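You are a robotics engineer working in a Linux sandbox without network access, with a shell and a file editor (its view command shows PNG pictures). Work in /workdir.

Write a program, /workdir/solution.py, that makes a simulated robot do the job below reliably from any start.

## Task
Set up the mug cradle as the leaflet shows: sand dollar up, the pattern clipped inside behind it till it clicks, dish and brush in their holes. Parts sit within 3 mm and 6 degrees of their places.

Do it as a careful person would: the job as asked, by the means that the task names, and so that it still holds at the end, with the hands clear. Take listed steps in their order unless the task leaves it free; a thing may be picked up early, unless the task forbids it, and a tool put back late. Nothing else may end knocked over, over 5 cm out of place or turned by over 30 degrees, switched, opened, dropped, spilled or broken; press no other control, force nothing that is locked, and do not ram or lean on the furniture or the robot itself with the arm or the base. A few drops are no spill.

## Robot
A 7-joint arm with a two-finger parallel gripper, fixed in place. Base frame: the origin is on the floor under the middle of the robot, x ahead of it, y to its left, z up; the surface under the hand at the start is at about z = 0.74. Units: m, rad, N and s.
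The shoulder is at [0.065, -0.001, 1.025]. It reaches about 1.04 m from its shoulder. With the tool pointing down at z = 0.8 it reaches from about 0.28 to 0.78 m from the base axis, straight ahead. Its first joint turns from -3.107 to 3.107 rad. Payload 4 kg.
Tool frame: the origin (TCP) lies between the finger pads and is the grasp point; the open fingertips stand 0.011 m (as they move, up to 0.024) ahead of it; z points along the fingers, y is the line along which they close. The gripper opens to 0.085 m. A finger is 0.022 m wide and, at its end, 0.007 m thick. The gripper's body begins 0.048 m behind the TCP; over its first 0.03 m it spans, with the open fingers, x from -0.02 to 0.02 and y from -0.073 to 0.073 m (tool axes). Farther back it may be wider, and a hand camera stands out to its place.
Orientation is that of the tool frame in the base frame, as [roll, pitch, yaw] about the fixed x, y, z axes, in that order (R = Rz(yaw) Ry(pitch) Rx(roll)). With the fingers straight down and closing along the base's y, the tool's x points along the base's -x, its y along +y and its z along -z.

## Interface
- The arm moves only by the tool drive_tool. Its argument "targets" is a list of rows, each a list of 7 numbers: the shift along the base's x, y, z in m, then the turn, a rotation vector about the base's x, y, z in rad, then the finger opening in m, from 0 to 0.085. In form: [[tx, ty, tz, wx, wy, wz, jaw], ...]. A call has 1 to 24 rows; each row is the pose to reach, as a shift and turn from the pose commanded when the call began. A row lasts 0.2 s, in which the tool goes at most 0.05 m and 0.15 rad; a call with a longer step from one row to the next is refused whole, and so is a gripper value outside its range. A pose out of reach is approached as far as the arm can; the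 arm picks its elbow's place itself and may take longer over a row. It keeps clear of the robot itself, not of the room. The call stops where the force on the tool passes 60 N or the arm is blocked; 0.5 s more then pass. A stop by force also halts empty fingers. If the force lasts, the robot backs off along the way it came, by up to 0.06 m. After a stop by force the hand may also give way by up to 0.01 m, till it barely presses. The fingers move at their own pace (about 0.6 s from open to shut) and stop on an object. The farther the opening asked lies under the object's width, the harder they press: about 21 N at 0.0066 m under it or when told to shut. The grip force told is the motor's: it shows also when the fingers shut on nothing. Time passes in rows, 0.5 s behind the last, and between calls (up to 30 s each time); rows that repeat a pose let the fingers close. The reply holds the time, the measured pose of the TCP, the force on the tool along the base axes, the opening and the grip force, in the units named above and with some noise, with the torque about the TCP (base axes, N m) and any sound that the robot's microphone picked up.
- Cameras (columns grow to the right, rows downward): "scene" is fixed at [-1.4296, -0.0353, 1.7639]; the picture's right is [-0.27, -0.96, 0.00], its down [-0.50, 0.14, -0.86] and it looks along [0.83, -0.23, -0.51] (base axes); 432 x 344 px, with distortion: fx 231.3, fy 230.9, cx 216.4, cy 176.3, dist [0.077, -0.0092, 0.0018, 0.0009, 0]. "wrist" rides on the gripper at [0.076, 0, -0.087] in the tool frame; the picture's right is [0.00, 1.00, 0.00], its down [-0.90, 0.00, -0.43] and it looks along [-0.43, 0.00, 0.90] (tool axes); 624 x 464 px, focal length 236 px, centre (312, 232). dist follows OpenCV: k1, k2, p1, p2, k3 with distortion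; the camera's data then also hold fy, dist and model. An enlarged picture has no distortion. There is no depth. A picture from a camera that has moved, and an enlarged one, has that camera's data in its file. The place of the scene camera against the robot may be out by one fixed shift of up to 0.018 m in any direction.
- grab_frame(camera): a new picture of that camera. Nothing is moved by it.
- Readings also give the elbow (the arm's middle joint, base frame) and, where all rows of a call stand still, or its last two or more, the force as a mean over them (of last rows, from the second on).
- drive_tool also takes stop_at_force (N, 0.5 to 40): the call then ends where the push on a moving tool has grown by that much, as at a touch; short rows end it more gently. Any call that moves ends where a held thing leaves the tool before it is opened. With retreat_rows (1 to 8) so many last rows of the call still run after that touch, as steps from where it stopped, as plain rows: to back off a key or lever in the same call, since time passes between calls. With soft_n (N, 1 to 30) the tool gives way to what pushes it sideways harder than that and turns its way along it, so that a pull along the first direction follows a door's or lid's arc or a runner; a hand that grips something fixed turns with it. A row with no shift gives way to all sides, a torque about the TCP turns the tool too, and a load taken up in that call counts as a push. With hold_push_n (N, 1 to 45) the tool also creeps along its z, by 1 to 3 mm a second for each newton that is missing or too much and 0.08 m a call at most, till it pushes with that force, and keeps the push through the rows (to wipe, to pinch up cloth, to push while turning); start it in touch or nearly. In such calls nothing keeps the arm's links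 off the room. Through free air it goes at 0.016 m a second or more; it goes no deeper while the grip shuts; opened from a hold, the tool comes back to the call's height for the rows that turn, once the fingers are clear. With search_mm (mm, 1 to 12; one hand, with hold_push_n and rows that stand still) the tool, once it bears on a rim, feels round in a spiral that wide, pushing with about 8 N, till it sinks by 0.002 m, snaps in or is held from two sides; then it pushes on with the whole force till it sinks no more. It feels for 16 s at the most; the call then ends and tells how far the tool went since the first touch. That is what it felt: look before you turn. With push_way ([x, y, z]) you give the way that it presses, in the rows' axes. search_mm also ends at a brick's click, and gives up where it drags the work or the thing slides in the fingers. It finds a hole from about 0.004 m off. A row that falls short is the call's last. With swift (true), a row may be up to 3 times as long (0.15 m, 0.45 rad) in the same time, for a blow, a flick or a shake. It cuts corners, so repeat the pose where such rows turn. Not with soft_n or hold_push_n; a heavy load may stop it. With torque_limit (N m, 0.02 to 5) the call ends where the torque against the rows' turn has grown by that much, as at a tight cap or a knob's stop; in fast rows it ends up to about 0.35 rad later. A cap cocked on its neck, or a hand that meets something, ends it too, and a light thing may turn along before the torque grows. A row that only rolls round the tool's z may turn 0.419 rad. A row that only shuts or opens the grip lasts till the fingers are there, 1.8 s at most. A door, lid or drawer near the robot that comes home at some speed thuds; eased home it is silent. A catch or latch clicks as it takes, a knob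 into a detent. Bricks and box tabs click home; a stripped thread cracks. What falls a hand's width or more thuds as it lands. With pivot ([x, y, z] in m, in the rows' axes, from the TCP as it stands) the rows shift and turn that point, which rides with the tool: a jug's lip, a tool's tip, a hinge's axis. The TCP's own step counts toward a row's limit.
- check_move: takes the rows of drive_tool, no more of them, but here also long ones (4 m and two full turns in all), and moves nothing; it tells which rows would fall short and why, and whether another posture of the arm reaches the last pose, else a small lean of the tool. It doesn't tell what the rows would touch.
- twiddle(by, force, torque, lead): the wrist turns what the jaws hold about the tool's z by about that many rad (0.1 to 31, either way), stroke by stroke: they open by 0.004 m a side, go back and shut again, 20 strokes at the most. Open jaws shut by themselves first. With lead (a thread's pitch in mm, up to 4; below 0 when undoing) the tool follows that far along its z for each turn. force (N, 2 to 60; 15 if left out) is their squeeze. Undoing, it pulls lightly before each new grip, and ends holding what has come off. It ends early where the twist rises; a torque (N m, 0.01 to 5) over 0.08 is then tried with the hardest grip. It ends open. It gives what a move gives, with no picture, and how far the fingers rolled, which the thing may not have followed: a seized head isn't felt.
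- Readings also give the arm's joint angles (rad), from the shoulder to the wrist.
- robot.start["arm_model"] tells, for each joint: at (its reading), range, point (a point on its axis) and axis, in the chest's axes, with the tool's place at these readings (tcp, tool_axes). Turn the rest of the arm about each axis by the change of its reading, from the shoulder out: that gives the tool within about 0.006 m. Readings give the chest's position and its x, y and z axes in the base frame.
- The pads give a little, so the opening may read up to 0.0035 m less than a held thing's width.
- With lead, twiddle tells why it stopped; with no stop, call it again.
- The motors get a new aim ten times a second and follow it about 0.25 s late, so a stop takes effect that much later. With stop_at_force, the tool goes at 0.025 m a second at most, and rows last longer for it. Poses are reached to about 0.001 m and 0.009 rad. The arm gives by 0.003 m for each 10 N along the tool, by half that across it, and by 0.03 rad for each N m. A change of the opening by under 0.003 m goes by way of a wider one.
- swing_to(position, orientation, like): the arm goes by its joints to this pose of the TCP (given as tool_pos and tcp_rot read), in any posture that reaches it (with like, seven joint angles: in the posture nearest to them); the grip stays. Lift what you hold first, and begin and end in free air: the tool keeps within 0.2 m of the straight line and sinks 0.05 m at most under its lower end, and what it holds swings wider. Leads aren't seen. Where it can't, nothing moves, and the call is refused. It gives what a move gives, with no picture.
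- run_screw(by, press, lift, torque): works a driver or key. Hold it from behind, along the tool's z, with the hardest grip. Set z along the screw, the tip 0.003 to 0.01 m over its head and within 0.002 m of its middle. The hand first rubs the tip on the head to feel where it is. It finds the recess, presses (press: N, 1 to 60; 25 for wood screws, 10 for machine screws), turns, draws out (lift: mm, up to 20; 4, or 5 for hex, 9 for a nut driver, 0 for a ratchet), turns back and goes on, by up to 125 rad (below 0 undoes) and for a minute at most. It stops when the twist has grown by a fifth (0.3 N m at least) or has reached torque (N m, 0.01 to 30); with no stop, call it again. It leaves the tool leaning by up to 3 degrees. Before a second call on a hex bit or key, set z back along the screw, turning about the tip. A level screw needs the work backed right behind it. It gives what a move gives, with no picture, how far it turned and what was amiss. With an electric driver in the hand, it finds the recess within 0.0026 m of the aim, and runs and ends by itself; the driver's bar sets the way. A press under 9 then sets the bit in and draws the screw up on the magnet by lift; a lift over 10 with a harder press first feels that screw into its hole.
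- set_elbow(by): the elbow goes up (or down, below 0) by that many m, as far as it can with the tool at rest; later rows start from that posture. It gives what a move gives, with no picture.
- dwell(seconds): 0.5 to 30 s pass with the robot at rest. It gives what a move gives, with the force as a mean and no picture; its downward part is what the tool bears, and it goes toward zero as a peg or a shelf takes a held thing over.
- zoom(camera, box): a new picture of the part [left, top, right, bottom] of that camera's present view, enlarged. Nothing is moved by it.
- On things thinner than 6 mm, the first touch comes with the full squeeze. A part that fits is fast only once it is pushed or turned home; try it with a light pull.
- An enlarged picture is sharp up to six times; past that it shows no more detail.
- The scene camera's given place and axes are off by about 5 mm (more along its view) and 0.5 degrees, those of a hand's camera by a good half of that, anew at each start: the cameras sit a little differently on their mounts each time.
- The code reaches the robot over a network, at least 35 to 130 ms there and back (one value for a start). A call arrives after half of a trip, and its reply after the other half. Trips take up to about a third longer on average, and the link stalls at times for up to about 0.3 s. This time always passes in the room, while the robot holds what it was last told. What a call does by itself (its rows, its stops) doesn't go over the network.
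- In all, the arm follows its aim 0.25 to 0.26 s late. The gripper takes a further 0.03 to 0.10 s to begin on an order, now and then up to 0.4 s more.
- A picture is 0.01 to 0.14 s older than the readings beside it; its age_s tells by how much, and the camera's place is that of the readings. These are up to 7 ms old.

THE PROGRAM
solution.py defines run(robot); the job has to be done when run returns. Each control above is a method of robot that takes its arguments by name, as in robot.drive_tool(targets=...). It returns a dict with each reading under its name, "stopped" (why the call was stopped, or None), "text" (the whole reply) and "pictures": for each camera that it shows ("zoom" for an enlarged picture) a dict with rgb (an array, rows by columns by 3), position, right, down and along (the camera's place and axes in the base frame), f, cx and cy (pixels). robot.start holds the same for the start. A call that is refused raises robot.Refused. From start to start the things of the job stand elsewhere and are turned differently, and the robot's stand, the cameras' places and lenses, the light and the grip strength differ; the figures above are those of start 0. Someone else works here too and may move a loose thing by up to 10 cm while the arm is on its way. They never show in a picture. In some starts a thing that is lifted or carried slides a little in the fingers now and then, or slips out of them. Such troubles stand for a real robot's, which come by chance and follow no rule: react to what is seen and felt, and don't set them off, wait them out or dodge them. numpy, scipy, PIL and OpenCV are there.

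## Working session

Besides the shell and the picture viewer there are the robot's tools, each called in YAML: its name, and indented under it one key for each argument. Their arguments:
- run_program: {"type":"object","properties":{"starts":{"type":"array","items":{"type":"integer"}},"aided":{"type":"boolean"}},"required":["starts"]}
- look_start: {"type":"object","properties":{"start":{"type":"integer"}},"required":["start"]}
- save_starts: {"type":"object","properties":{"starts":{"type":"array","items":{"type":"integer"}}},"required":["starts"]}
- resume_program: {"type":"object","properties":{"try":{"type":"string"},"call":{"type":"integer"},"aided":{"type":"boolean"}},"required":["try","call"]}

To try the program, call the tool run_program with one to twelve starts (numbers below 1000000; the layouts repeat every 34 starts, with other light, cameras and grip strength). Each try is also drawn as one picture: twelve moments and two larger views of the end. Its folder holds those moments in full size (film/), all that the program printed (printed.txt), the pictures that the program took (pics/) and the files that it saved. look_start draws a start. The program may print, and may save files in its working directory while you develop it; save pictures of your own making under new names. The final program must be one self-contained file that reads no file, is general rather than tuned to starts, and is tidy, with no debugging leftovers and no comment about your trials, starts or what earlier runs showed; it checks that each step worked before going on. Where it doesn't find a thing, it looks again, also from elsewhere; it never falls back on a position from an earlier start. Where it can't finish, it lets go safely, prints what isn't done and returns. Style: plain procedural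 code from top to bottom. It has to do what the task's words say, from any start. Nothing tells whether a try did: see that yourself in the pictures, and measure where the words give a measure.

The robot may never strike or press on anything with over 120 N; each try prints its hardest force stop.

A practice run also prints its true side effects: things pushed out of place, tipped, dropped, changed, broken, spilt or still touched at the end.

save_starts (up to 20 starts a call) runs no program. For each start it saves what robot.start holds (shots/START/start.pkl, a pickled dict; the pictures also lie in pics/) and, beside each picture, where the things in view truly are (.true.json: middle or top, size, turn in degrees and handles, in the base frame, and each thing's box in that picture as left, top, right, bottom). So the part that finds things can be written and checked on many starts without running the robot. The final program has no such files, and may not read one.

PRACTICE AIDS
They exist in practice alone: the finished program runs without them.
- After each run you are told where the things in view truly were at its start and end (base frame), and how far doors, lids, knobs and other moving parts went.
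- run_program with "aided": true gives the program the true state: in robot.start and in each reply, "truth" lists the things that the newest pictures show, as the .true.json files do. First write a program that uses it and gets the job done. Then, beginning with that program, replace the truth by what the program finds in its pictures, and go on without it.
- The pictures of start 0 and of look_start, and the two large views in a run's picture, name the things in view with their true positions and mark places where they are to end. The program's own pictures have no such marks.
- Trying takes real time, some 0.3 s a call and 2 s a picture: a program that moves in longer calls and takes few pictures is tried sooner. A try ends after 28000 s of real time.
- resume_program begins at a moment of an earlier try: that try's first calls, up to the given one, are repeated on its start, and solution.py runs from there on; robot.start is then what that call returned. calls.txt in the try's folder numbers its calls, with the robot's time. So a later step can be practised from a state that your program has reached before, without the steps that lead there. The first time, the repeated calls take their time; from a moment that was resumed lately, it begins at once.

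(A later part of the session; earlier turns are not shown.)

```bash
cd /workdir && cat src/56_spot.py src/60_travel.py src/65_survey.py
```

```text
# ---------------------------------------------------------------- finding loose parts

@cache
def marks(kind):
    """Points that should show a part's look, and points near it that should not."""
    if kind in ("mug", "dish"):
        radius, height = (RIM_RADIUS, MUG_HEIGHT) if kind == "mug" else (23.5 * MM, 24 * MM)
        return ring(radius, height, 48), ring(radius + 8 * MM, height, 48)
    points = np.random.default_rng(0).permutation(lattice(SHAPES[kind], 3 * MM, 10 * MM))
    depth = depth_outside(SHAPES[kind], points)
    return points[depth < -MM][:60], points[(depth > 4 * MM) & (depth < 10 * MM)][:90]


def evidence(view, kind, ground):
    """How much each point of a level grid looks like the part."""
    pixels = project(view, ground)
    rgb = sample(view["rgb"], pixels)
    disc = cv2.getStructuringElement(cv2.MORPH_ELLIPSE, (5, 5))
    if kind == "mug":
        like = ramp(cv2.morphologyEx(np.log(rgb.mean(2) + 20), cv2.MORPH_BLACKHAT, disc), 0.03, 0.25)
    elif kind == "dish":
        like = ramp(cv2.morphologyEx(np.log(rgb[..., 2] + 20), cv2.MORPH_TOPHAT, disc), 0.02, 0.15)
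    else:
        like = likeness(kind, rgb)
    return np.where(sample(view["free"], pixels) > 0.99, like, np.float32(0.3))


def spot(views, kind, rest, middle, half):
    """The place near middle where a part, resting in the given way, suits all views best, with its score."""
    cell, layer = 2 * MM, 5 * MM
    inside, outside = (apply(rest, points) for points in marks(kind))
    points, centre = np.vstack([inside, outside]), inside.mean(0)
    weights = np.r_[np.full(len(inside), 1 / len(inside)), np.full(len(outside), -1 / len(outside))]
    border = int(np.linalg.norm((points - centre)[:, :2], axis=1).max() / cell) + 2
    ground = level_grid(np.r_[middle[:2], state["table"] + centre[2]], half + border * cell, cell)
    levels = np.round((points[:, 2] - centre[2]) / layer).astype(int)
    volume = {k: np.sort([evidence(view, kind, ground + Z * k * layer) for view in views], 0)[:-1].mean(0) for k in set(levels)}
    size, best = len(ground) - 2 * border, (-np.inf, None)
    turns = 360 if abs(rest[2, 2]) < 0.7 else 180 if kind == "saddle" else 1
    for degrees in range(0, turns, 5):
        spin = turn(Z * degrees * DEG) @ shift(-centre)
        cells = np.round(apply(spin, points)[:, :2] / cell).astype(int) + border
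        score = sum(w * volume[k][y:y + size, x:x + size] for w, k, (x, y) in zip(weights, levels, cells))
        _, top, _, (column, row) = cv2.minMaxLoc(score)
        if top > best[0]:
            best = (top, shift(ground[row + border, column + border]) @ spin @ rest)
    return best


def face_handle(view, pose):
    """Turns a standing mug's pose to its handle, a narrow band with two edges when seen from above."""
    angles = np.arange(720) * 0.5 * DEG
    arch = np.column_stack([np.interp(np.arange(0.5, 4, 0.15), np.arange(5), column[:5]) for column in HANDLE.T])
    spine = arch[:, 0, None] * heading(angles)[:, None] + arch[:, 2, None] * Z
    sides = []
    for side in (-1, 1):
        across = side * heading(angles + np.pi / 2)[:, None] * MM
        edge, near, far = (np.log(sample(view["rgb"], project(view, apply(pose, spine + across * d))) + 20) for d in (4, 6.5, 9))
        sides.append(np.clip(np.linalg.norm(edge - near, axis=2) - np.linalg.norm(far - near, axis=2), 0, 0.5))
    score = gaussian_filter1d(np.sqrt(sides[0] * sides[1]).mean(1), 1.5, mode="wrap")
    return pose @ turn(Z * angles[np.argmax(score)])


def refine(views, kind, pose):
    """Fits a part that was spotted; the clip is tried facing every way."""
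    if kind == "mug":
        pose, share = fit_part(views, kind, pose, (5, 5, 0.5, 0.2, 0.2, 0))
        return face_handle(max(views, key=lambda v: towards_camera(v, pose, Z * MUG_HEIGHT)[2]), pose), share
    if kind == "clip":
        block = shift(apply(pose, Z * 9 * MM))
        guesses = [block @ turn(Z * degrees * DEG) @ inverse(block) @ pose for degrees in range(0, 360, 30)]
        return max((fit_part(views, kind, guess, (3, 3, 1, 1, 1, 15)) for guess in guesses), key=lambda fit: fit[1])
    lean = 0.3 if kind == "dish" else 4
    return fit_part(views, kind, pose, (5, 5, 5, lean, lean, 5 * (kind == "saddle")))


def detect(views, name, middle, half):
    """Looks for a part near middle; notes its pose and tells whether it was found."""
    kind, fits = KINDS[name], []
    views = [uncovered(view, [other for other in KINDS if other == name or KINDS[other] != kind]) for view in views]
    spots = sorted((spot(views, kind, rest, middle, half) for rest in RESTS[kind]), key=lambda found: -found[0])
    for score, guess in spots[:2]:
        if score > 0.25:
            pose, share = refine(views, kind, guess)
            dbg("detect", name, score, pose, share)
            if share > 0.45:
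                fits.append((score + share, pose))
    if fits:
        state["seen"][name] = max(fits, key=lambda fit: fit[0])[1]
        state["lost"].discard(name)
    return bool(fits)


# ---------------------------------------------------------------- moving through free air

def obstacles(skip=()):
    clouds = [apply(pose, surface_points(KINDS[name])) for name, pose in state["seen"].items() if name not in skip]
    return np.vstack(clouds + [np.zeros((1, 3))])


def hand_boxes(opening):
    """Boxes round fingers, knuckles, palm, camera and wrist, as low and high corners in the tool frame."""
    half, tip = opening / 2, fingertip(opening)
    wide = 0.06 + 0.15 * opening
    return np.array([[(-0.011, half, tip - 0.04), (0.011, half + 0.011, tip)],
                     [(-0.011, -half - 0.011, tip - 0.04), (0.011, -half, tip)],
                     [(-0.018, half, -0.048), (0.018, half + 0.031, tip - 0.038)],
                     [(-0.018, -half - 0.031, -0.048), (0.018, -half, tip - 0.038)],
                     [(-0.02, -wide, -0.11), (0.02, wide, -0.048)],
                     [(-0.038, -0.045, -0.15), (0.038, 0.045, -0.075)],
                     [(0.03, -0.045, -0.135), (0.098, 0.045, -0.075)],
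                     [(-0.045, -0.045, -0.36), (0.045, 0.045, -0.15)]])


def headroom(points):
    """The height of points over the boards, and over the leaflet that leans behind the cradle."""
    offset = points - state["middle"]
    behind, aside = offset @ state["back"], offset @ np.cross(Z, state["back"])
    leaflet = np.clip((behind - 0.16) * 1.37, 0, 0.28) * (abs(aside) < 0.28)
    return points[..., 2] - state["table"] - np.maximum(leaflet, BOARD_THICK)


def clearance(tool, opening, cloud):
    """How far the hand stays from the cloud and from what lies under it; the fingers may come 8 mm nearer."""
    boxes = hand_boxes(opening)
    corners = boxes[:, np.indices((2, 2, 2)).reshape(3, -1).T, np.arange(3)]
    room = np.minimum(box_distances(boxes, apply(inverse(tool), cloud)), headroom(apply(tool, corners)).min(1))
    return min(room[:2].min() + 8 * MM, room[2:].min())


def loaded_clearance(tool, cloud):
    """The clearance of the hand together with what it holds."""
    room = clearance(tool, max(state["opening"], state["jaw"]), cloud)
    if state["held"]:
        load, part = surface_points(KINDS[state["held"]]), tool @ state["grip"]
        bounds = np.array([[piece.min(0), piece.max(0)] for piece in body(KINDS[state["held"]])])
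        room = min(room, box_distances(bounds, apply(inverse(part), cloud)).min(), headroom(apply(part, load)).min())
    return room


def path_clearance(path):
    cloud = obstacles()
    return np.array([loaded_clearance(forward(joints)[0], cloud) for joints in path])


def raised(joints, height):
    """A posture like the given one with the TCP at least that high, drawn in or out as reach demands."""
    tool = forward(joints)[0]
    if tool[2, 3] >= height:
        return joints
    outward = unit((tool[:3, 3] - state["shoulder"]) * [1, 1, 0])
    for pull in (0, -0.03, 0.03, -0.06, 0.06, -0.1, -0.15):
        found = solve_joints(shift(Z * (height - tool[2, 3]) + outward * pull) @ tool, joints)
        if found is not None and found[3] > 0.3:
            return found
    return joints


def joint_path(corners, pace):
    """Postures through the corners, a row apart, with a gentle start and end."""
    fine = np.vstack([np.linspace(a, b, 12) for a, b in zip(corners, corners[1:])])
    tools = [forward(joints)[0] for joints in fine]
    steps = np.array([gap(a, b) for a, b in zip(tools, tools[1:])]) / [0.044, 0.135]
    rows = np.r_[0, np.cumsum(np.maximum(steps.max(1), abs(np.diff(fine, axis=0)).max(1) / 0.15))] / pace
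    count = int(np.ceil(rows[-1])) + 2
    speed = np.minimum(1, np.minimum(np.arange(1, count + 1), np.arange(count, 0, -1)) / 3)
    marks = np.cumsum(speed) / speed.sum() * rows[-1]
    return np.column_stack([np.interp(marks, rows, column) for column in fine.T])


def swing(robot, poses, path):
    """Follows a path by the joints, in stages; one that the robot refuses is left out."""
    for row in np.linspace(-1, len(path) - 1, len(path) // 8 + 2).astype(int)[1:]:
        orientation = Rotation.from_matrix(poses[row][:3, :3]).as_euler("xyz").tolist()
        try:
            reply = note(robot.swing_to(position=poses[row][:3, 3].tolist(), orientation=orientation, like=path[row].tolist()))
        except robot.Refused:
            continue
        state["aim"] = state["tool"] if reply["stopped"] else poses[row]
        check_hold(reply)
        if reply["stopped"]:
            raise Trouble("the arm met something on its way")


def travel(robot, pose, joints):
    """Takes the tool over everything on the table to a pose, arriving in the given posture."""
    start, best = state["joints"], (-1, None)
    ends = path_clearance([start, joints])
    for height in (0, 0.2, 0.26, 0.32, 0.38):
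        level = state["table"] + height
        path = joint_path([start, raised(start, level), raised(joints, level), joints], 0.8 if state["held"] else 1)
        tips = np.array([forward(q)[0][:3, 3] for q in path])
        away = np.linalg.norm(tips[:, None] - [state["tool"][:3, 3], pose[:3, 3]], axis=2)
        margin = np.min(path_clearance(path) - np.minimum(0.04, (ends + 0.2 * away).min(1) - 0.003))
        if margin > best[0]:
            best = (margin, path)
        if margin > 0:
            break
    path = best[1]
    poses = [forward(q)[0] for q in path[:-1]] + [pose]
    dbg("travel", len(path), height, best[0], joints)
    if start[5] * joints[5] < 0:
        swing(robot, poses, path)
    elif drive(robot, poses + [pose] * 2)["stopped"]:
        raise Trouble("the arm met something on its way")
    elif gap(state["tool"], pose) @ np.array([1, 0.1]) > 0.006 or abs(state["joints"] - joints)[4:].max() > 2:
        nearest = int(np.argmin([gap(state["tool"], p) @ np.array([1, 0.3]) for p in poses]))
        swing(robot, poses[nearest:], path[nearest:])


def effort(joints, origin):
    """The cost of going to a posture from another."""
    return strain(joints) + 0.15 * abs(joints - origin).max() + 0.6 * (joints[5] * origin[5] < 0)


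def look_from(robot, place, target, roll=None):
    """Brings the camera to a place, or as near to it as it reaches, facing the target."""
    sight = inverse(frame(state["eye"][:3, 3], [-0.2, 0, 1], X))
    cloud, best = obstacles(), (np.inf, None, None)
    for pull in (0, 0.04, -0.04, 0.08, -0.08, 0.12, 0.18, -0.14, 0.26):
        origin = place - heading(bearing(place)) * pull
        for angle in np.arange(-180, 180, 20) * DEG:
            cost = 12 * abs(pull) + (0 if roll is None else abs(angle - roll))
            tool = frame(origin, target - origin, heading(bearing(place) + angle)) @ sight
            if cost < best[0] and loaded_clearance(tool, cloud) > 0.03:
                for joints in postures(tool):
                    best = min(best, (cost + effort(joints, state["joints"]), tool, joints), key=lambda way: way[0])
    if best[1] is None:
        raise Trouble("no place to look from is in reach")
    travel(robot, best[1], best[2])


# ---------------------------------------------------------------- looking round

def base_corners():
    return apply(state["base"], box((-0.15, 0.15), (-0.12, 0.12), (0,)))


def part_corners(name, pose, margin=0.015):
    points = np.vstack(body(KINDS[name]))
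    return apply(pose, box(*zip(points.min(0) - margin, points.max(0) + margin)))


def area(middle, half):
    return np.r_[middle[:2], state["table"]] + np.vstack([ring(half, 0), ring(half, 0.11)])


def look_round(robot, middle, height, points):
    """Three pictures of the points: from either side of the middle and from that high over it."""
    side = np.cross(Z, heading(bearing(middle)))
    side *= 1 if (state["tool"][:3, 3] - middle) @ side > 0 else -1
    views = []
    for lean in (1, 0, -1):
        offset = 0.6 * lean * side - 0.25 * abs(lean) * heading(bearing(middle)) + Z
        look_from(robot, middle + height * offset, middle)
        views.append(snap(robot, points))
    return views


def overview(robot, middle):
    """A wide picture from high up, with the row of boards running across it."""
    look_from(robot, middle - 0.1 * heading(bearing(middle)) + 0.48 * Z, middle, 0)
    return snap(robot)


def first_sight(robot):
    """Looks for the cradle base until it is seen; gives a wide picture with the base in its middle."""
    first = bearing(state["tool"][:3, 3])
    guesses = [heading(first + degrees * DEG) * 0.55 + Z * (TABLE + BASE_THICK) for degrees in (0, -35, 35, -70, 70)]
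    pose, score = spot_base(snap(robot))
    for guess in [pose[:3, 3]] * (score > 0.5) + guesses:
        state.update(middle=guess, back=heading(bearing(guess)))
        view = overview(robot, guess)
        pose, share = fit_base([view], spot_base(view)[0])
        dbg("first sight", score, pose, share)
        if share > 0.55:
            state.update(base=pose, middle=pose[:3, 3], back=heading(bearing(pose[:3, 3])))
            return view if np.linalg.norm(pose[:3, 3] - guess) < 0.06 else overview(robot, pose[:3, 3])
    raise Trouble("the cradle base is nowhere in sight")


def note_row():
    """The row of boards tells where the leaflet leans."""
    ends = [[state["seen"][name][:3, 3] for name in names if name in state["seen"]] for names in (STEPS[:4], STEPS[4:])]
    if all(ends):
        first, second = (np.mean(end, 0) for end in ends)
        back = unit(np.cross(first - second, Z))
        state.update(middle=np.r_[(first + second)[:2] / 2, TABLE + BASE_THICK], back=back * np.sign(back @ state["back"]))


def survey(robot):
    """Finds the base, from it the camera's true place on the hand, and the parts on the boards beside it."""
    first_sight(robot)
    middle, side = state["middle"], np.cross(Z, state["back"])
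    boards = {way: middle + 0.32 * way * side + 0.02 * state["back"] for way in (-1, 1)}
    base_views = [snap(robot, base_corners())]
    board_views = {way: [snap(robot, area(board, 0.22))] for way, board in boards.items()}
    for way, board in boards.items():
        look_from(robot, middle + 0.14 * way * side + 0.28 * Z, middle, -way * 80 * DEG)
        base_views.append(snap(robot, base_corners()))
        look_from(robot, board - 0.06 * heading(bearing(board)) + 0.38 * Z, board, 0)
        base_views.append(snap(robot, base_corners()))
        board_views[way].append(snap(robot, area(board, 0.22)))
    state["base"], share = fit_base(base_views, state["base"], (14, 10, 7, 4, 2, 1.5), calibrate=True)
    dbg("base", state["base"], share, state["eye"])
    if share < 0.6:
        raise Trouble("the pictures of the cradle base do not agree")
    wood = apply(state["base"], level_grid(np.zeros(3), 0.09, 0.01))
    colour = np.median(sample(base_views[0]["rgb"], project(base_views[0], wood)), (0, 1))
    state["gain"] = (WOOD / colour).astype(np.float32)
    for name in STEPS:
        for way in (1, -1) if KINDS[name] in ("saddle", "peg") else (-1, 1):
            if detect(board_views[way], name, boards[way], 0.22):
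                break
    note_row()


def find(robot, name):
    """Looks for a part, first round its last place and then all over the table."""
    side = np.cross(Z, state["back"])
    places = [state["middle"] + aside * side + behind * state["back"]
              for aside, behind in ((0.32, 0.04), (-0.32, 0.04), (0, 0), (0.5, -0.15), (-0.5, -0.15), (0, -0.15))]
    if name in state["seen"]:
        places.insert(0, state["seen"][name][:3, 3])
    state["lost"].add(name)
    for place in places:
        place = np.r_[place[:2], state["table"] + 0.04]
        if detect(look_round(robot, place, 0.33, area(place, 0.2)), name, place, 0.2):
            return
    raise Trouble(f"the {name} is nowhere in sight")


def study(robot, name):
    """Takes a close look at a loose part; tells whether it is still there."""
    pose = state["seen"][name]
    middle = apply(pose, marks(KINDS[name])[0].mean(0))
    points = area(middle, 0.11) if name == "mug" else part_corners(name, pose, 0.025)
    return detect(look_round(robot, middle, 0.22, points), name, middle, 0.05)


def note_clip_stand():
    """The clip hangs on a steel tongue, or stands on its card and leans on that tongue."""
    clip = state["seen"]["clip"]
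    hung = clip[2, 3] > state["table"] + STAND_HEIGHT - 8 * MM
    top = clip[:3, 3] - clip[:3, 1] * (0 if hung else 9.5 * MM)
    state["seen"].setdefault("clip stand", frame([*top[:2], state["table"] + STAND_HEIGHT], Z, clip[:3, 0]))


def move_base(pose):
    """Notes a new pose of the base, and of the parts that it carries."""
    for name, part in state["seen"].items():
        if np.all(abs(apply(inverse(state["base"]), part[:3, 3])[:2]) < BASE_HALF):
            state["seen"][name] = pose @ inverse(state["base"]) @ part
    state["base"] = pose


def track_base(views):
    """Tells whether the base is seen where expected; pictures from well above also correct its pose."""
    steep = max(towards_camera(view, state["base"], np.zeros(3))[2] for view in views) > 0.75
    pose, share = fit_base([uncovered(view) for view in views], state["base"], (6, 4, 2, 1.5) if steep else (2, 1.5))
    dbg("track base", steep, inverse(state["base"]) @ pose, share)
    if steep and share > 0.5:
        move_base(pose)
    return share > 0.5


def find_base(robot):
    middle = state["base"][:3, 3]
    views = look_round(robot, middle, 0.38, area(middle, 0.28))
    pose, share = max((fit_base(views, spot_base(view)[0], (10, 6, 4, 2, 1.5)) for view in views), key=lambda fit: fit[1])
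    dbg("find base", pose, share)
    if share < 0.35:
        raise Trouble("the cradle base is nowhere in sight")
    move_base(pose)
```

```bash
cd /workdir && cat src/70_grips.py src/80_steps.py
```

```text
# ---------------------------------------------------------------- choosing a grip

def pinch(kind, point, approach, closing):
    """The tool's pose with the middle of its pads on a point of a part."""
    return frame(point - approach * (fingertip(WIDTHS[kind]) - 0.0185), approach, np.cross(closing, approach))


def rim_grip(angle, slant, flip):
    """Pinches the mug's wall at that angle from the handle, leaning along the rim."""
    outward = heading(angle)
    along, up = np.cross(outward, Z), Z * np.cos(TAPER) + outward * np.sin(TAPER)
    point = (outward * RIM_RADIUS + Z * MUG_HEIGHT + along * 6.5 * MM * np.sin(slant)
             - up * 11 * MM * (np.cos(slant) - abs(np.sin(slant))))
    return frame(point, -up * np.cos(slant) - along * np.sin(slant), flip * (up * np.sin(slant) - along * np.cos(slant)))


def block_grip(corner, slant, flip):
    """Pinches the clip's block with the pads' lowest corner just over its underside."""
    approach, across = Y * np.sin(slant) - Z * np.cos(slant), Y * np.cos(slant) + Z * np.sin(slant)
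    point = Y * corner + Z * 2.5 * MM + across * 0.011 - approach * fingertip(WIDTHS["clip"])
    return frame(point, approach, flip * across)


@cache
def grips(kind):
    """The ways to hold a part, as a cost and the tool's pose in the part's frame, the best first."""
    found = []
    if kind == "mug":
        for angle, way, cost in ((170, 1, 0), (185, 1, 0.1), (155, 1, 0.1), (200, 1, 0.4), (30, -1, 0.6)):
            for slant in range(20, 71, 5):
                found += [(cost + ((slant - 40) / 20) ** 2 + 0.5 * (flip < 0), rim_grip(angle * DEG, way * slant * DEG, flip))
                          for flip in (1, -1)]
    elif kind == "clip":
        face = box((0,), np.linspace(-6, 6, 13), np.linspace(2, 16, 15)) * MM
        for corner in (-9, -6, -3, 0, 3):
            for slant in (0, 10, 20, 30, 40, 50, 55, 60, 64, 68, 72, 76):
                for flip in (1, -1):
                    grip = block_grip(corner * MM, slant * DEG, flip)
                    x, _, z = apply(inverse(grip), face).T
                    missed = np.mean((abs(x) > 0.011) | (z > fingertip(WIDTHS[kind])))
                    found.append((2 * missed + ((slant - 40) / 30) ** 2 + 0.8 * (flip < 0), grip))
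    else:
        for tilt in np.arange(-45, 46, 15) * DEG:
            approach = -Z * np.cos(tilt) + Y * np.sin(tilt)
            low = 0.0185 * np.cos(tilt) + 0.011 * abs(np.sin(tilt))
            points = {"saddle": [(0, -0.03, 0.04), (0, 0.03, 0.04)], "peg": [(0, 0, 0.0645)],
                      "brush": [(0, 0, 0.099)], "dish": [(0, 0, 0.0125 + low) - approach * Y * 0.0145]}[kind]
            found += [(1.5 * tilt ** 2 + (0.6 if kind == "peg" else -0.2) * tilt + 0.9 * rank, pinch(kind, np.array(point), approach, X))
                      for rank, point in enumerate(points)]
    return sorted(found, key=lambda grip: grip[0])


def likenesses(kind, pose):
    """The poses in which a part is the same as in the given one."""
    return [pose @ turn(Z * 2 * np.pi * k / SYMMETRY[kind]) for k in range(SYMMETRY[kind])]


def way_out(kind, pose):
    """Shifts that take the open hand off a part: first out of its grip, then up."""
    first = (pose[:3, 2] if kind in ("mug", "clip") else Z) * 0.03
    return [shift(first), shift(first + Z * (0.07 if kind == "brush" else 0.04))]


def way_in(kind, seat):
    """Shifts at which a held part stops for a look on the way to its seat, the last one first."""
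    return [shift((seat[:3, 2] if kind == "clip" else Z) * far) for far in (0.017, 0.08 if kind == "clip" else 0.07)]


def reach_options(kind, poses, grip, shifts, cloud):
    """The ways for the hand to be at a grip and at all shifts from it: cost, the part's pose, the last posture."""
    options = []
    for pose in poses:
        tools = [pose @ grip] + [eased(step @ pose @ grip) for step in shifts]
        room = min([clearance(tools[0], WIDTHS[kind], cloud)] + [clearance(tool, OPENINGS[kind], cloud) for tool in tools])
        for joints in postures(tools[0]) if room > 9 * MM else []:
            cost = 0.005 / room + strain(joints) + (0.3 / joints[3]) ** 6
            for tool in tools[1:]:
                joints = joints if joints is None else solve_joints(tool, joints)
            if joints is not None:
                options.append((cost, pose, joints))
    return options


def plan(name, pose, seat):
    """The easiest grip that takes a part from a pose to a seat, with the postures over both."""
    kind, cloud, best = KINDS[name], obstacles([name]), {"cost": np.inf}
    for cost, grip in grips(kind):
        if cost + 0.5 > best["cost"]:
            break
        picks = reach_options(kind, likenesses(kind, pose), grip, way_out(kind, pose), cloud)
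        places = picks and reach_options(kind, likenesses(kind, seat), grip, way_out(kind, seat) + way_in(kind, seat), cloud)
        for pick_cost, start, start_joints in picks:
            for place_cost, end, end_joints in places:
                total = cost + pick_cost + place_cost + effort(start_joints, state["joints"]) + effort(end_joints, start_joints)
                if total < best["cost"]:
                    best = {"cost": total, "grip": grip, "start": start, "start joints": start_joints,
                            "end": inverse(state["base"]) @ end, "end joints": end_joints}
    if "grip" not in best:
        raise Trouble(f"the {name} cannot be gripped as it lies")
    return best


# ---------------------------------------------------------------- picking and placing

def look_at_part(robot, name, pose):
    """The corrected pose of a resting part, or None where it is not seen there."""
    kind = KINDS[name]
    view = uncovered(snap(robot, part_corners(name, pose)), [name, "clip stand"])
    spin = 3 if SYMMETRY[kind] <= 2 or pose[2, 2] < 0.7 else 0
    pivot = shift(apply(pose, marks(kind)[0].mean(0)))
    fitted, share = fit_part([view], kind, pose, (3, 3, 0, 0, 0, 0 if kind == "mug" else spin), pivot)
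    dbg("look at", name, inverse(pose) @ fitted, share)
    return fitted if share > 0.4 and gap(pose, fitted)[0] < 6 * MM else None


def come_over(robot, tool, joints):
    """Travels to a pose in a posture like the given one."""
    tool = eased(tool)
    joints = solve_joints(tool, joints)
    if joints is not None:
        travel(robot, tool, joints)
    if gap(state["tool"], tool) @ np.array([1, 0.1]) > 0.01:
        raise Trouble("the place is out of reach")


def back_off(robot, kind, pose):
    start = state["aim"]
    first, second = (eased(step @ start) for step in way_out(kind, pose))
    drive(robot, line(start, first, 0.008) + line(first, second, 0.02) + [second] * 2)


def pick(robot, name, way):
    """Takes a part and lifts it, checking by sight and by touch that it is where it was."""
    kind, pose, grip = KINDS[name], way["start"], way["grip"]
    near, far = way_out(kind, pose)
    state["jaw"] = OPENINGS[kind]
    come_over(robot, far @ pose @ grip, way["start joints"])
    seen = look_at_part(robot, name, pose)
    if seen is not None:
        move(robot, eased(near @ seen @ grip), 0.015)
        seen = None if feel(robot, seen @ grip) else look_at_part(robot, name, seen)
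        if seen is not None:
            move(robot, true_aim(seen @ grip))
            set_jaw(robot, 0)
            dbg("gripped", state["opening"], state["force"])
            if abs(state["opening"] - WIDTHS[kind] + MM) > 3 * MM:
                set_jaw(robot, OPENINGS[kind])
                seen = None
        if seen is None:
            back_off(robot, kind, pose)
    if seen is None:
        state["lost"].add(name)
        raise Trouble(f"the {name} is not where it was")
    held = inverse(state["tool"]) @ seen
    state.update(held=name, grip=shift(-Y * (held @ grip)[1, 3]) @ held, origin=seen)
    del state["seen"][name]
    low, high = shift(Z * 0.016) @ state["aim"], eased(shift(Z * 0.07) @ state["aim"])
    drive(robot, line(state["aim"], low, 0.004) + line(low, high, 0.018))


def look_in_hand(robot):
    """Corrects the held part's place between the fingers, where it may have slid or sagged."""
    name, tool = state["held"], state["tool"]
    kind, pose = KINDS[name], tool @ state["grip"]
    view = snap(robot, part_corners(name, pose, 0.02))
    pivot = frame(tool[:3, 3], Z - tool[:3, 1] * tool[2, 1], np.cross(tool[:3, 1], Z))
    spread = {"mug": (3, 1, 3, 2, 4, 2), "clip": (4, 0.3, 4, 0.3, 3, 0.3)}.get(kind, (1, 0.1, 4, 0.2, 2, 0.2))
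    fits = [fit_part([view], kind, shift(-Z * drop) @ pose, spread, tool if kind == "mug" else pivot)
            for drop in (0, 6 * MM, 12 * MM)]
    fitted, share = max(fits, key=lambda fit: fit[1] - 15 * gap(fit[0], pose)[0])
    slide = np.linalg.norm(part_corners(name, fitted, 0) - part_corners(name, pose, 0), axis=1).max()
    dbg("in hand", inverse(pose) @ fitted, share, slide * 1e3)
    if share > 0.4 and (kind in ("mug", "clip") or slide > 2.5 * MM):
        state["grip"] = inverse(tool) @ fitted


def carry(robot, way, stop):
    """Takes the held part to a stop over its seat, following the base if that has been moved."""
    for _ in range(3):
        come_over(robot, stop @ state["base"] @ way["end"] @ inverse(state["grip"]), way["end joints"])
        if track_base([snap(robot, base_corners())]):
            return look_in_hand(robot)
        find_base(robot)
    raise Trouble("the cradle base does not stay in its place")


def lower(robot, seat):
    """Lowers the held part onto its seat until it bears; gives where it stopped, from the seat."""
    tool = seat @ inverse(state["grip"])
    move(robot, true_aim(shift(Z * 0.0125) @ tool), 0.003)
    feel(robot, true_aim(shift(Z * 0.0115) @ tool), 4)
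    if not feel(robot, shift(-Z * 0.005) @ state["aim"], 4, 0.0015):
        feel(robot, shift(-Z * 0.012) @ state["aim"], 4, 0.002)
    short = (state["tool"] @ state["grip"] - seat)[:3, 3]
    dbg("lower", short * 1e3, state["force"])
    return short


def insert(robot, seat):
    """Lowers the held part into its hole; after a touch on the rim it tries where the hole is then likeliest."""
    across = unit(np.cross(state["tool"][:3, 1], Z))
    offsets = level_grid(np.zeros(3), 5 * MM, 0.25 * MM)
    belief = (1 + (offsets @ across / (1.8 * MM)) ** 2 + (offsets @ np.cross(Z, across) / (1.1 * MM)) ** 2) ** -2.5
    for attempt in range(14):
        if attempt % 5 == 4:
            look_in_hand(robot)
        offset = offsets.reshape(-1, 3)[np.argmax(cv2.GaussianBlur(belief, (0, 0), 2.5))]
        stop = offset + lower(robot, shift(offset) @ seat)
        dbg("   tap", stop @ seat[:3, :3] * 1e3)
        if stop[2] < HOLE_DEPTH / 2:
            break
        belief *= 1 - 0.9 * np.exp(-np.sum((offsets - stop)[..., :2] ** 2, 2) / (0.8 * MM) ** 2)


def release(robot):
    name, pose = state["held"], state["tool"] @ state["grip"]
    state["held"], state["seen"][name] = None, pose
    set_jaw(robot, min(state["opening"] + (0.01 if name == "mug" else 0.02), WIDE))
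    back_off(robot, KINDS[name], pose)


def place(robot, name, way):
    near, far = way_in(KINDS[name], state["base"] @ way["end"])
    carry(robot, way, far)
    arrive(robot, near @ state["base"] @ way["end"] @ inverse(state["grip"]), 0.012)
    track_base([snap(robot, base_corners())])
    look_in_hand(robot)
    insert(robot, state["base"] @ way["end"])
    release(robot)


def press_clip(robot, seat):
    """Pushes the clip onto the rim till it clicks, bearing down on the mug so that it does not slide."""
    grip, down = inverse(state["grip"]), -1
    move(robot, seat @ shift(Z * 3 * MM) @ CLIP_ENTRY @ grip, 0.002)
    for depth in range(0, 24, 2):
        reply = drive(robot, [seat @ shift(np.array([0, down, -depth]) * MM) @ grip] * 4)
        force = seat[:3, :3].T @ reply.get("mean force", state["force"])
        dbg("press", depth, down, force, reply.get("heard"))
        if "snap" in str(reply.get("heard")):
            return True
        if force[2] > 20 or (down > 7 and force[1] > -2):
            break
        down += np.clip((min(1.6 * force[2] + 7, 24) + force[1]) / 5, -2, 2)
    return False


def clip_on(robot, way):
    """Slides the card into the mug, clicks the clip home and sets the mug back on its saddles."""
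    near, far = way_in("clip", state["base"] @ way["end"])
    carry(robot, way, far)
    for _ in range(3):
        for stop, low in ((far, 5 * MM), (near, 0)):
            mug = look_at_part(robot, "mug", state["seen"]["mug"])
            if mug is None:
                state["lost"].add("mug")
                raise Trouble("the mug is not where it was")
            state["seen"]["mug"] = mug
            arrive(robot, eased(stop @ mug @ CLIP_SEAT @ shift(Y * low) @ CLIP_ENTRY @ inverse(state["grip"])), 0.01)
        look_in_hand(robot)
        if press_clip(robot, mug @ CLIP_SEAT):
            break
        arrive(robot, near @ mug @ CLIP_SEAT @ CLIP_ENTRY @ inverse(state["grip"]), 0.003)
        arrive(robot, eased(far @ mug @ CLIP_SEAT @ inverse(state["grip"])), 0.008)
        look_in_hand(robot)
    else:
        raise Trouble("the clip does not click")
    state.update(held="mug", grip=state["grip"] @ inverse(CLIP_SEAT), clicked=True, origin=mug)
    del state["seen"]["mug"]
    arrive(robot, shift(Z * 0.012) @ mug @ inverse(state["grip"]), 0.003)
    look_in_hand(robot)
    lower(robot, state["base"] @ SEATS["mug"])
    release(robot)


# ---------------------------------------------------------------- checking the work

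def seat_of(name):
    return state["seen"]["mug"] @ CLIP_SEAT if name == "clip" else state["base"] @ SEATS[name]


def in_place(name):
    """Whether a part was last seen in its place; one that is down in its hole cannot be far off."""
    if name in state["lost"] or name not in state["seen"] or (name == "clip" and not state["clicked"]):
        return False
    kind, pose = KINDS[name], state["seen"][name]
    seat = min(likenesses(kind, seat_of(name)), key=lambda twin: gap(twin, pose)[1])
    distance, angle = gap(seat, pose)
    if kind == "mug":
        return distance < 2.2 * MM and angle < 4 * DEG
    return distance < 4 * MM and (angle if SYMMETRY[kind] <= 2 else angle_between(seat[:3, 2], pose[:3, 2])) < 6 * DEG


def inspect(robot, names):
    """Measures from three sides how the named parts sit on the base."""
    for _ in range(3):
        middle = state["base"][:3, 3] + Z * 0.04
        views = look_round(robot, middle, 0.3, area(middle, 0.15))
        if track_base(views):
            break
        find_base(robot)
    for name in names:
        skip = ["mug", "clip"] if name in ("mug", "clip") else [name]
        guess, spread = (state["seen"][name], (3, 3, 3, 4, 4, 4)) if name == "mug" else (seat_of(name), (0.5, 0.5, 1, 1, 1, 1))
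        pose, share = fit_part([uncovered(view, skip) for view in views], KINDS[name], guess, spread)
        dbg("inspect", name, inverse(seat_of(name)) @ pose, share)
        if share > 0.45:
            state["seen"][name] = pose
            state["lost"].discard(name)
        else:
            state["lost"].add(name)


def install(robot, name):
    """One step of the leaflet."""
    if name in state["lost"]:
        find(robot, name)
    if name in ("mug", "clip") and state["seen"][name][2, 2] > 0.7 and not study(robot, name):
        state["lost"].add(name)
        raise Trouble(f"the {name} is not where it was")
    if name == "clip":
        note_clip_stand()
    way = plan(name, state["seen"][name], seat_of(name))
    dbg("PLAN", name, way["cost"], way["grip"], way["start joints"], way["end joints"])
    pick(robot, name, way)
    if name == "clip":
        clip_on(robot, way)
    else:
        place(robot, name, way)
    if name in ("mug", "clip", "brush") or look_at_part(robot, name, state["seen"][name]) is None:
        inspect(robot, STEPS[:STEPS.index(name) + 1])


def put_back(robot):
    """Sets the held part down where it was taken from."""
    tool = eased(shift(Z * 0.08) @ state["origin"] @ inverse(state["grip"]))
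    travel(robot, tool, min(postures(tool), key=lambda joints: effort(joints, state["joints"])))
    look_in_hand(robot)
    feel(robot, shift(-Z * 0.005) @ state["origin"] @ inverse(state["grip"]), 3, 0.003)
    release(robot)


def run(robot):
    begin(robot)
    survey(robot)
    tries = dict.fromkeys(STEPS, 0)
    while True:
        name = next((name for name in STEPS if not in_place(name)), None)
        if name is None or tries[name] == 3:
            break
        tries[name] += 1
        try:
            install(robot, name)
        except Trouble as trouble:
            dbg("TROUBLE", trouble)
            if state["held"]:
                put_back(robot)
            if "nowhere" in str(trouble):
                break
    print("not done:", [name for name in STEPS if not in_place(name)])
```

```bash
cd /workdir && cat x.py rec.py sub.py lg.sh mkres.py ev.py kin.py; cat dev.py; cat show.py
```

```text
def run(robot):
    restore()
    seat=state["seen"]["mug"]@CLIP_SEAT
    grip, down = inverse(state["grip"]), 0
    move(robot, seat @ shift(Z * 3 * MM) @ CLIP_ENTRY @ grip, 0.002)
    r=arrive(robot, seat @ shift(-Z * 3 * MM) @ grip, 0.001); print(seat[:3,:3].T@r["mean force"])
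    state["held"]=None
    set_jaw(robot,0.03)
    arrive(robot,shift(seat[:3,2]*0.03)@state["aim"],0.01)
    b=55*DEG; approach, across = Y * np.sin(b) - Z * np.cos(b), Y * np.cos(b) + Z * np.sin(b)
    g=frame(np.array([0,-7,17.6])*MM-approach*fingertip(0),approach,across)
    arrive(robot,seat@g@shift(-Z*0.012),0.01)
    clip=fit_part([snap(robot,part_corners("clip",seat))],"clip",seat,(2,2,2,3,3,3))[0]; print(pp(inverse(seat)@clip))
    set_jaw(robot,0)
    arrive(robot,seat@g@shift(-Z*0.002),0.003)
    off=-approach*2
    for k in range(16):
        reply = drive(robot, [seat @ shift(off * MM) @ g] * 4)
        force = seat[:3, :3].T @ reply.get("mean force", state["force"])
        at=apply(inverse(seat),(state["tool"]@inverse(g))[:3,3])*1e3
        print(off[1:], force, at[1:], reply.get("heard"))
        if np.linalg.norm(force)>32 or reply.get("heard"): break
        off=off+approach*2.2+across*np.clip((2.0*force[2]+force[1])/5,-1,1)
    snap(robot,part_corners("clip",seat))
    arrive(robot,seat@g@shift(-Z*0.03),0.003)
    set_jaw(robot,0.04); snap(robot)

# ======== development recorder
import pickle as _pk, traceback as _tb, time as _time, sys as _sys
np.set_printoptions(precision=2,suppress=True,linewidth=200)
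_LOG=[]; _VIEWS=[]; _TRUE={}; _TXT=[]
NAMES={'saddle':'notched saddle','peg':'red peg','dish':'paint dish','brush':'chubby blue brush','clip':'pattern clip','mug':'frosted glass mug'}
def pp(T): return f"{np.round(T[:3,3]*1000,1)} {np.round(Rotation.from_matrix(T[:3,:3]).as_euler('xyz',degrees=True),1)}"
def dbg(*a): _TXT.append(f"[c{len(_LOG)} v{len(_VIEWS)-1}] "+' '.join(pp(x) if isinstance(x,np.ndarray) and x.shape==(4,4) else (f'{x:.4g}' if isinstance(x,(float,np.floating)) else str(x)) for x in a))
class _Rec:
    def __init__(s,r): s.r=r; s.start=r.start; s.Refused=r.Refused
    def __getattr__(s,n):
        f=getattr(s.r,n)
        def g(**k):
            who='/'.join(x.name for x in _tb.extract_stack()[-5:-1])
            try: r=f(**k)
            except s.Refused as e:
                _LOG.append(f'{len(_LOG)+1} {n} REFUSED {e} {who}'); dbg('REFUSED',n,e); raise
            o={a:b for a,b in k.items() if a not in('targets','like','position','orientation')}
            L=f"{len(_LOG)+1} {n[:5]} {len(k.get('targets',[]))} {o or ''} "
            if 'tool_pos' in r:
                known=('t:','tool_pos','tcp_rot','contact_force','wrist_torque','opening','grip_force','joint angles','elbow','chest','truth','joints allow')
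                extra=[l for l in r['text'].split('\n') if not l.startswith(known)]
                L+=f"t{r['t']} p{r['tool_pos']} F{r['contact_force']} M{r['wrist_torque']} o{r['opening']} g{r['grip_force']} q{np.round(r['joint angles'],1)} {r['stopped'] or ''} {extra or ''}"
                snd=[l for l in extra if any(w in l for w in ('heard','left','reach','slid'))]
                if snd: dbg('   !',snd)
            elif any(w in r['text'] for w in ('sound','click','thud','heard')): dbg('   !!',r['text'][:300])
            if r.get('truth'): _TRUE['now']=r['truth']; _TRUE.setdefault('all',[]).append((len(_LOG)+1,r['truth']))
            _LOG.append(L+' '+who); return r
        return g
_mv=make_view
def make_view(picture,tool,opening):
    _VIEWS.append(dict(png=cv2.imencode('.png',picture['rgb'])[1],pic={k:v for k,v in picture.items() if k!='rgb'},tool=tool,opening=opening,call=len(_LOG),truth=_TRUE.get('now'),who=[x.name for x in _tb.extract_stack()[-6:-2]],state=_pk.dumps({k:v for k,v in state.items() if k!='views'})))
    v=_mv(picture,tool,opening); v['id']=len(_VIEWS)-1; return v
_run=run
def run(robot):
    try: _run(_Rec(robot))
    except Exception: dbg(_tb.format_exc()); print('CRASH',_tb.format_exc()[-200:])
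    finally:
        open('log.txt','w').write('\n'.join(_LOG)+'\n'); open('dbg.txt','w').write('\n'.join(_TXT)+'\n'); _pk.dump(_VIEWS,open('views.pkl','wb'))
import re
def sub(f,a,b):
    f='/workdir/src/'+[x for x in __import__('os').listdir('/workdir/src') if x.startswith(f)][0]
    s=open(f).read(); assert s.count(a)==1,(f,a,s.count(a)); open(f,'w').write(s.replace(a,b))
def fn(name,new=''):
    "replace (or delete) a top-level function"
    import glob
    for f in glob.glob('/workdir/src/*.py'):
        s=open(f).read(); m=re.search(r'^(@cache\n)?def '+name+r'\(.*?(?=^\S|\Z)',s,re.S|re.M)
        if m:
            open(f,'w').write(s[:m.start()]+(new.strip('\n')+'\n\n\n' if new else '')+s[m.end():]); return
    raise KeyError(name)
#!/bin/bash
# lg.sh RUN [exclude-regex]
grep -Ev "${2:-travel|detect|track base|look at|lower|first sight}" /workdir/runs/$1/dbg.txt | sed -E 's/  */ /g; s/\[ /[/g; s/ \]/]/g; s/-0\.([] ])/0\1/g; s/([0-9])\.([] ])/\1\2/g' | cut -c1-${3:-150}
# mkres.py RUN VIEW : writes res.py with that view's state; prints the call to resume at
from dev import *
import base64,zlib
r=loadrun(sys.argv[1])[int(sys.argv[2])]
open('/workdir/res.py','w').write(f'''
def restore():
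    import base64,zlib,pickle
    state.clear(); state.update(pickle.loads(zlib.decompress(base64.b64decode({base64.b64encode(zlib.compress(r['state']))!r}))))
''')
print('call',r['call'])
# true final places in the cradle's frame, from the truth recorded in aided runs
from dev import *
for D in sorted(glob.glob(f'/workdir/runs/{sys.argv[1]}*'),key=lambda d:int(d.split('start')[1])):
    V=loadrun(D); T={}
    for r in V:
        for x in r['truth'] or []:
            if x['name'] in('cradle base','frosted glass mug','pattern clip'): T[x['name']]=x
    if len(T)<3 or len(V)<40: continue
    b=T['cradle base']; getview(V,len(V)-1); B=shift([*b['centre'][:2],0.76])@frame(np.zeros(3),Z,state['base'][:3,0])
    m=T['frosted glass mug']; print(D.split('/')[-1],'mug',apply(inverse(B),m['centre'])*1e3,m['foot_top_z'],'clip',apply(inverse(B),T['pattern clip']['centre'])*1e3,'base err',apply(inverse(B),state['base'][:3,3])[:2]*1e3)
print(m)
# offline planning test over the layouts
from dev import *
def dbg(*a): pass
import dev; dev.dbg=dbg
REL={}
for s in map(int,sys.argv[1:]) if sys.argv[1:] else range(34):
    start(s); t=truth(s)
    if 'cradle base' not in t: print(s,'no base'); continue
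    b=t['cradle base'][0]; B=shift([*b['centre'][:2],0.76])@turn(Z*b['yaw']*DEG); state.update(base=B,middle=B[:3,3],back=heading(bearing(B[:3,3])))
    L={k:[tpose(k,x) for x in t.get(n,[])] for k,n in NAMES.items()}
    for n in STEPS:
        if L[KINDS[n]]: state['seen'][n]=L[KINDS[n]].pop(0)
    if 'clip' in state['seen']:
        c=state['seen']['clip']; state['seen']['clip']=c@turn(X*(-5.7 if c[2,3]>0.83 else 2)*DEG); note_clip_stand()
    note_row(); out=[]; t0=time.time()
    state['joints']=postures(frame(B[:3,3]+Z*0.25,-Z,state['back']))[0]
    for n in STEPS:
        if n in state['seen']:
            try:
                w=plan(n,state['seen'][n],seat_of(n)); state['joints']=w['end joints']
                out.append(f"{w['cost']:.1f}/{np.degrees(angle_between(w['grip'][:3,2],-Z))*np.sign(w['grip'][2,0]+1e-6):.0f}{'F' if min(w['start joints'][5],w['end joints'][5])<0 else ''}"+(f"(q4 {min(w['start joints'][3],w['end joints'][3]):.1f})" if min(w['start joints'][3],w['end joints'][3])<0.5 else ''))
            except Trouble: out.append('XXX')
        else: out.append('?')
        state['seen'][n]=seat_of(n)
    print(s,' '.join(f'{o:9}' for o in out),f'{time.time()-t0:.0f}s',flush=True)
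import glob,pickle,types,time,sys,os
import numpy as np
np.set_printoptions(precision=2,suppress=True,linewidth=200)
for f in sorted(glob.glob('/workdir/src/[0-9]*.py')): exec(compile(open(f).read(),f,'exec'))
from truth import truth
def start(s):
    d=pickle.load(open(f'/workdir/shots/{s}/start.pkl','rb')); begin(types.SimpleNamespace(start=d)); return d
def sheet(ims,cols,w=None,f='/workdir/pics/a.png'):
    ims=[np.clip(i,0,255).astype('u1') for i in ims]
    ims=[np.dstack([i]*3) if i.ndim==2 else i for i in ims]
    if w: ims=[cv2.resize(i,(w,int(i.shape[0]*w/i.shape[1])),interpolation=cv2.INTER_AREA) for i in ims]
    h=max(i.shape[0] for i in ims); w=max(i.shape[1] for i in ims)
    W=np.zeros((h*-(-len(ims)//cols),w*cols,3),'u1')
    for k,i in enumerate(ims): W[h*(k//cols):h*(k//cols)+i.shape[0],w*(k%cols):w*(k%cols)+i.shape[1]]=i
    cv2.imwrite(f,W[...,::-1])
def pp(T): return f"{np.round(T[:3,3]*1000,1)} {np.round(Rotation.from_matrix(T[:3,:3]).as_euler('xyz',degrees=True),1)}"
NAMES={'saddle':'notched saddle','peg':'red peg','dish':'paint dish','brush':'chubby blue brush','clip':'pattern clip','mug':'frosted glass mug'}
def tpose(kind,x):
    T=shift([*x['centre'][:2],x['foot_top_z'][0]])@turn(Z*x['yaw']*DEG)
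    if kind=='clip': T=T@shift([0,-0.002,0.063])
    if kind=='mug': T=T@shift([0.0205,0,0])@turn(Z*np.pi)
    return T
def loadrun(D):
    if not os.path.isdir(D): D=sorted(glob.glob(f'/workdir/runs/{D}*'))[0]
    return pickle.load(open(D+'/views.pkl','rb'))
def getview(V,i,setstate=True):
    r=V[i]
    if setstate: state.update(pickle.loads(r['state']))
    v=make_view({**r['pic'],'rgb':cv2.imdecode(r['png'],1)},r['tool'],r['opening']); v['truth']=r['truth']; v['id']=i; return v
def draw(v,kind,pose,col=(0,255,0),im=None):
    im=v['rgb'].copy() if im is None else im
    for p in outline(v,SHAPES[kind],pose)[1]: cv2.circle(im,(int(p[0]*8),int(p[1]*8)),4,col,-1,shift=3)
    return im
def calrun(s):
    V=loadrun(f'016_start{s}'); vs=[getview(V,i) for i in range(14)]
    B,a=fit_base([vs[i] for i in (1,4,5,7,8)],state['base'],(14,10,7,4,2,1.5),True); state['base']=B
    wood=apply(B,box(np.linspace(-0.12,0.12,20),np.linspace(-0.09,0.09,20),(0,)))
    state['gain']=(np.array([213,165,112])/np.median(sample(vs[1]['rgb'],project(vs[1],wood)[None])[0],0)).astype(np.float32)
    return vs
def dbg(*a): print('   ',' '.join(pp(x) if isinstance(x,np.ndarray) and x.shape==(4,4) else (f'{x:.3g}' if isinstance(x,(float,np.floating)) else str(x)) for x in a))
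def crop(v,kind,P,size=(800,600),extra=None):
    px=outline(v,SHAPES[kind],P)[1][::3]
    if kind=='clip': px=np.vstack([px]+[project(v,apply(P@inverse(CLIP_SEAT),wall_edges(f,0.0514)[0])) for f in (CARD,EMBLEM)])
    if kind=='mug': px=np.vstack([project(v,apply(P,q)) for q in (ring(RIM_RADIUS,MUG_HEIGHT,90),wall_edges(EMBLEM,0.056)[0],HANDLE)])
    c=(px.min(0)+px.max(0))/2; sc=min(np.array(size)/np.ptp(px,axis=0))*0.85; lo=c-np.array(size)/2/sc
    im=cv2.warpAffine(v['rgb']*(0.7+0.3*v['free'][...,None]),np.array([[sc,0,-sc*lo[0]],[0,sc,-sc*lo[1]]]),size)
    for q in (px-lo)*sc: cv2.circle(im,(int(q[0]*8),int(q[1]*8)),14,(0,255,0),-1,shift=3)
    return im
from dev import *
V=loadrun(sys.argv[1]); ims=[]
for i in sys.argv[4:]:
    im=cv2.imdecode(V[int(i)]['png'],1); cv2.putText(im,i,(5,25),0,0.9,(255,0,255),2); ims.append(im)
sheet(ims,int(sys.argv[2]),int(sys.argv[3]))
```

View /workdir/start0/pics/000_wrist.png

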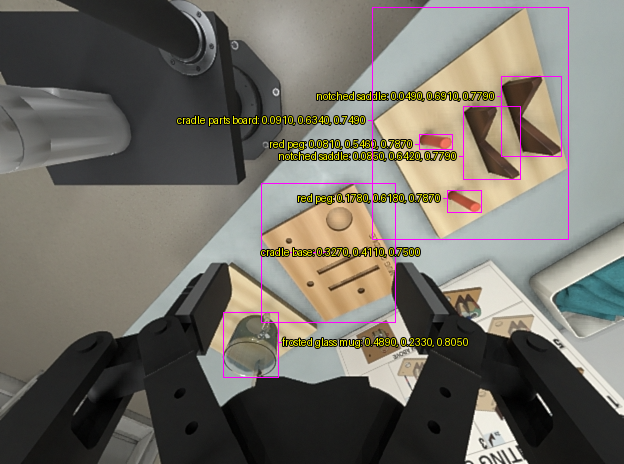

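```bash
cd /workdir && ls runs runs/021_start1 runs/021_start1/film; ./lg.sh 021_start1 'travel|detect' 170 | tail -60
```

```text
runs:
003_start1
004_start1
005_start1
006_start1
007_start1
008_start1
009_start1
010_start1
011_start1
012_start1
013_start1
014_start1
015_start0
015_start10
015_start11
015_start24
015_start6
015_start7
016_start0
016_start10
016_start11
016_start24
016_start6
016_start7
017_start6
018_start6
019_start6
020_start2
020_start3
020_start6
021_start0
021_start1
021_start10
021_start11
021_start12
021_start13
021_start3
021_start4
021_start5
021_start7
021_start8
021_start9
022_start10
023_start10
024_start10
025_start10

runs/021_start1:
calls.txt
dbg.txt
film
film.png
log.txt
pics
printed.txt
solution.py
views.pkl

runs/021_start1/film:
00_0s.png
01_21s.png
02_55s.png
03_72s.png
04_96s.png
05_114s.png
06_143s.png
07_173s.png
08_218s.png
09_255s.png
10_317s.png
11_357s.png
[c138 v50] inspect mug [0.1 -0.2 0.5] [0.4 0.2 0] 1
[c144 v53] PLAN clip 2.088 [0 -5.5 28.8] [-180 -30 90] [-0.68 0.53 0.02 1.6 -0.42 0.73 0.97] [-0.63 0.74 0.01 1.68 -0.71 1.45 -0.56]
[c146 v54] look at clip [-0.1 -0.3 0] [0 0 0.2] 0.9589
[c149 v55] look at clip [0 -0.1 0] [0 0 -0.1] 0.9506
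[c151 v55] gripped 0.0162 [0.1 -0.6 0]
[c155 v56] track base False [0.8 -0.6 0] [0 0 0.1] 0.9802
[c156 v57] in hand [0.1 0.6 -1] [-0.4 -0.1 0.1] 0.8889 1.37
[c157 v58] look at mug [-0.6 -0.1 1.2] [0 0 0] 1
[c159 v59] look at mug [0.1 0 0] [0 0 0] 1
[c161 v60] in hand [0 0 -0.3] [0 0 0] 0.8881 0.2948
[c163 v60] press 0 -1 [-0.23 1.02 0.19] None
[c164 v60] press 2 0.6661 [0.05 0.32 0.1] None
[c165 v60] press 4 2.164 [-0.15 -2.6 1.65] None
[c166 v60] press 6 3.573 [0.33 -4.32 2.96] None
[c167 v60] press 8 5.055 [-0.64 -8.37 4.53] None
[c168 v60] press 10 6.229 [0.63 -10.71 5.33] None
[c169 v60] press 12 7.192 [-0.69 -12.63 6.7] None
[c170 v60] press 14 8.21 [0.04 -15.29 8.46] None
[c171 v60] press 16 9.259 [0.55 -17.73 10.05] None
[c171 v60] ! ['heard: snap']
[c172 v60] press 18 10.33 [0.9 -20.05 11.46] snap
[c174 v61] in hand [-1.8 2.5 2] [0.7 0.7 -0.3] 0.9434 4.685
[c178 v61] lower [0.12 -0.38 -0.81] [0 0.1 -2.6]
[c187 v64] track base True [-0.2 -0.3 0] [0 0 0] 0.8935
[c187 v64] inspect rear saddle [-0.1 0.7 -0.3] [0 -0.1 -0.5] 0.9474
[c187 v64] inspect front saddle [-0.2 0 0] [-0.1 -0.2 -0.1] 1
[c187 v64] inspect foot peg [-0.4 0.5 -0.2] [0.3 0.1 0] 0.9868
[c187 v64] inspect handle peg [0.1 -0.1 0.8] [-0.5 -0.6 0] 0.9286
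[c187 v64] inspect mug [0.9 -0.4 -1.5] [0.6 -0.3 0] 0.9365
[c187 v64] inspect clip [0 -0.5 1] [-0.7 -0.9 0.3] 0.7895
[c187 v64] PLAN dish 1.239 [0 4.3 35.4] [180 15 90] [-0.48 0.5 -0.01 1.89 0.29 0.91 0.8] [-0.22 0.51 0.01 1.92 -0.25 0.91 -0.65]
[c189 v65] look at dish [0.2 0.4 0] [0 0 0] 0.975
[c192 v66] look at dish [0 -0.5 0] [0 0 0] 0.7833
[c194 v66] gripped 0.0499 [0.4 -1.1 0.1]
[c198 v67] track base False [0.4 0 0] [0 0 0.2] 0.9802
[c199 v68] in hand [0.1 -0.4 -0.2] [-0.5 -0.1 0] 0.7527 0.6241
[c201 v69] track base False [0.3 -0.1 0] [0 0 0.1] 0.9444
[c202 v70] in hand [0.1 -0.3 -0.1] [-0.5 -0.1 0] 0.8387 0.4919
[c206 v70] lower [-0.37 -0.23 -0.09] [0.2 -0.1 1]
[c206 v70] tap [0.43 0.02 -0.09]
[c209 v71] look at dish [0 0.6 0] [0 0 0] 1
[c209 v71] PLAN brush 0.3612 [0 0 104.5] [180 0 90] [-0.82 0.4 0 1.67 0 1.07 -0.41] [-0.06 0.49 0 1.62 0 1.03 -0.99]
[c211 v72] look at brush [0.3 0.3 0] [0 0 0] 0.5202
[c214 v73] look at brush [-0.1 -3.2 0] [0 0 0] 0.8671
[c216 v73] gripped 0.0117 [-0.4 0.3 -0.5]
[c219 v74] track base True [0.2 0.2 0] [0 0 0.1] 1
[c220 v75] in hand [0.2 1.1 -2.5] [0.8 -0.1 0] 0.9744 2.863
[c222 v76] track base False [-0.1 0.5 0] [0 0 -0.1] 1
[c223 v77] in hand [0 0.3 -0.4] [0.4 0 0] 0.9868 0.8983
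[c227 v77] lower [0.03 0.08 -1.82] [-0.4 -0.1 -0.3]
[c227 v77] tap [-0.06 -0.05 -1.82]
[c235 v80] track base True [0 0 0] [0 0 -0.1] 0.878
[c235 v80] inspect rear saddle [-0.1 0.6 -0.1] [0.3 -0.2 -0.4] 0.9762
[c235 v80] inspect front saddle [-0.1 0 -0.2] [0.1 -0.1 0] 0.973
[c235 v80] inspect foot peg [-0.4 0.3 -0.1] [0.2 0.3 0] 0.9718
[c235 v80] inspect handle peg [0 -0.1 0.6] [-0.2 -0.2 0] 0.8372
[c235 v80] inspect mug [0.8 -0.5 -1.5] [0.6 -0.3 -0.1] 0.9362
[c235 v80] inspect clip [-0.1 -0.5 1.1] [-0.8 -1.1 0.2] 0.7703
[c235 v80] inspect dish [0.4 -0.4 -0.6] [0.1 0.1 0] 0.9907
[c235 v80] inspect brush [0 -0.1 -0.2] [-0.3 0.1 0] 0.7786
```

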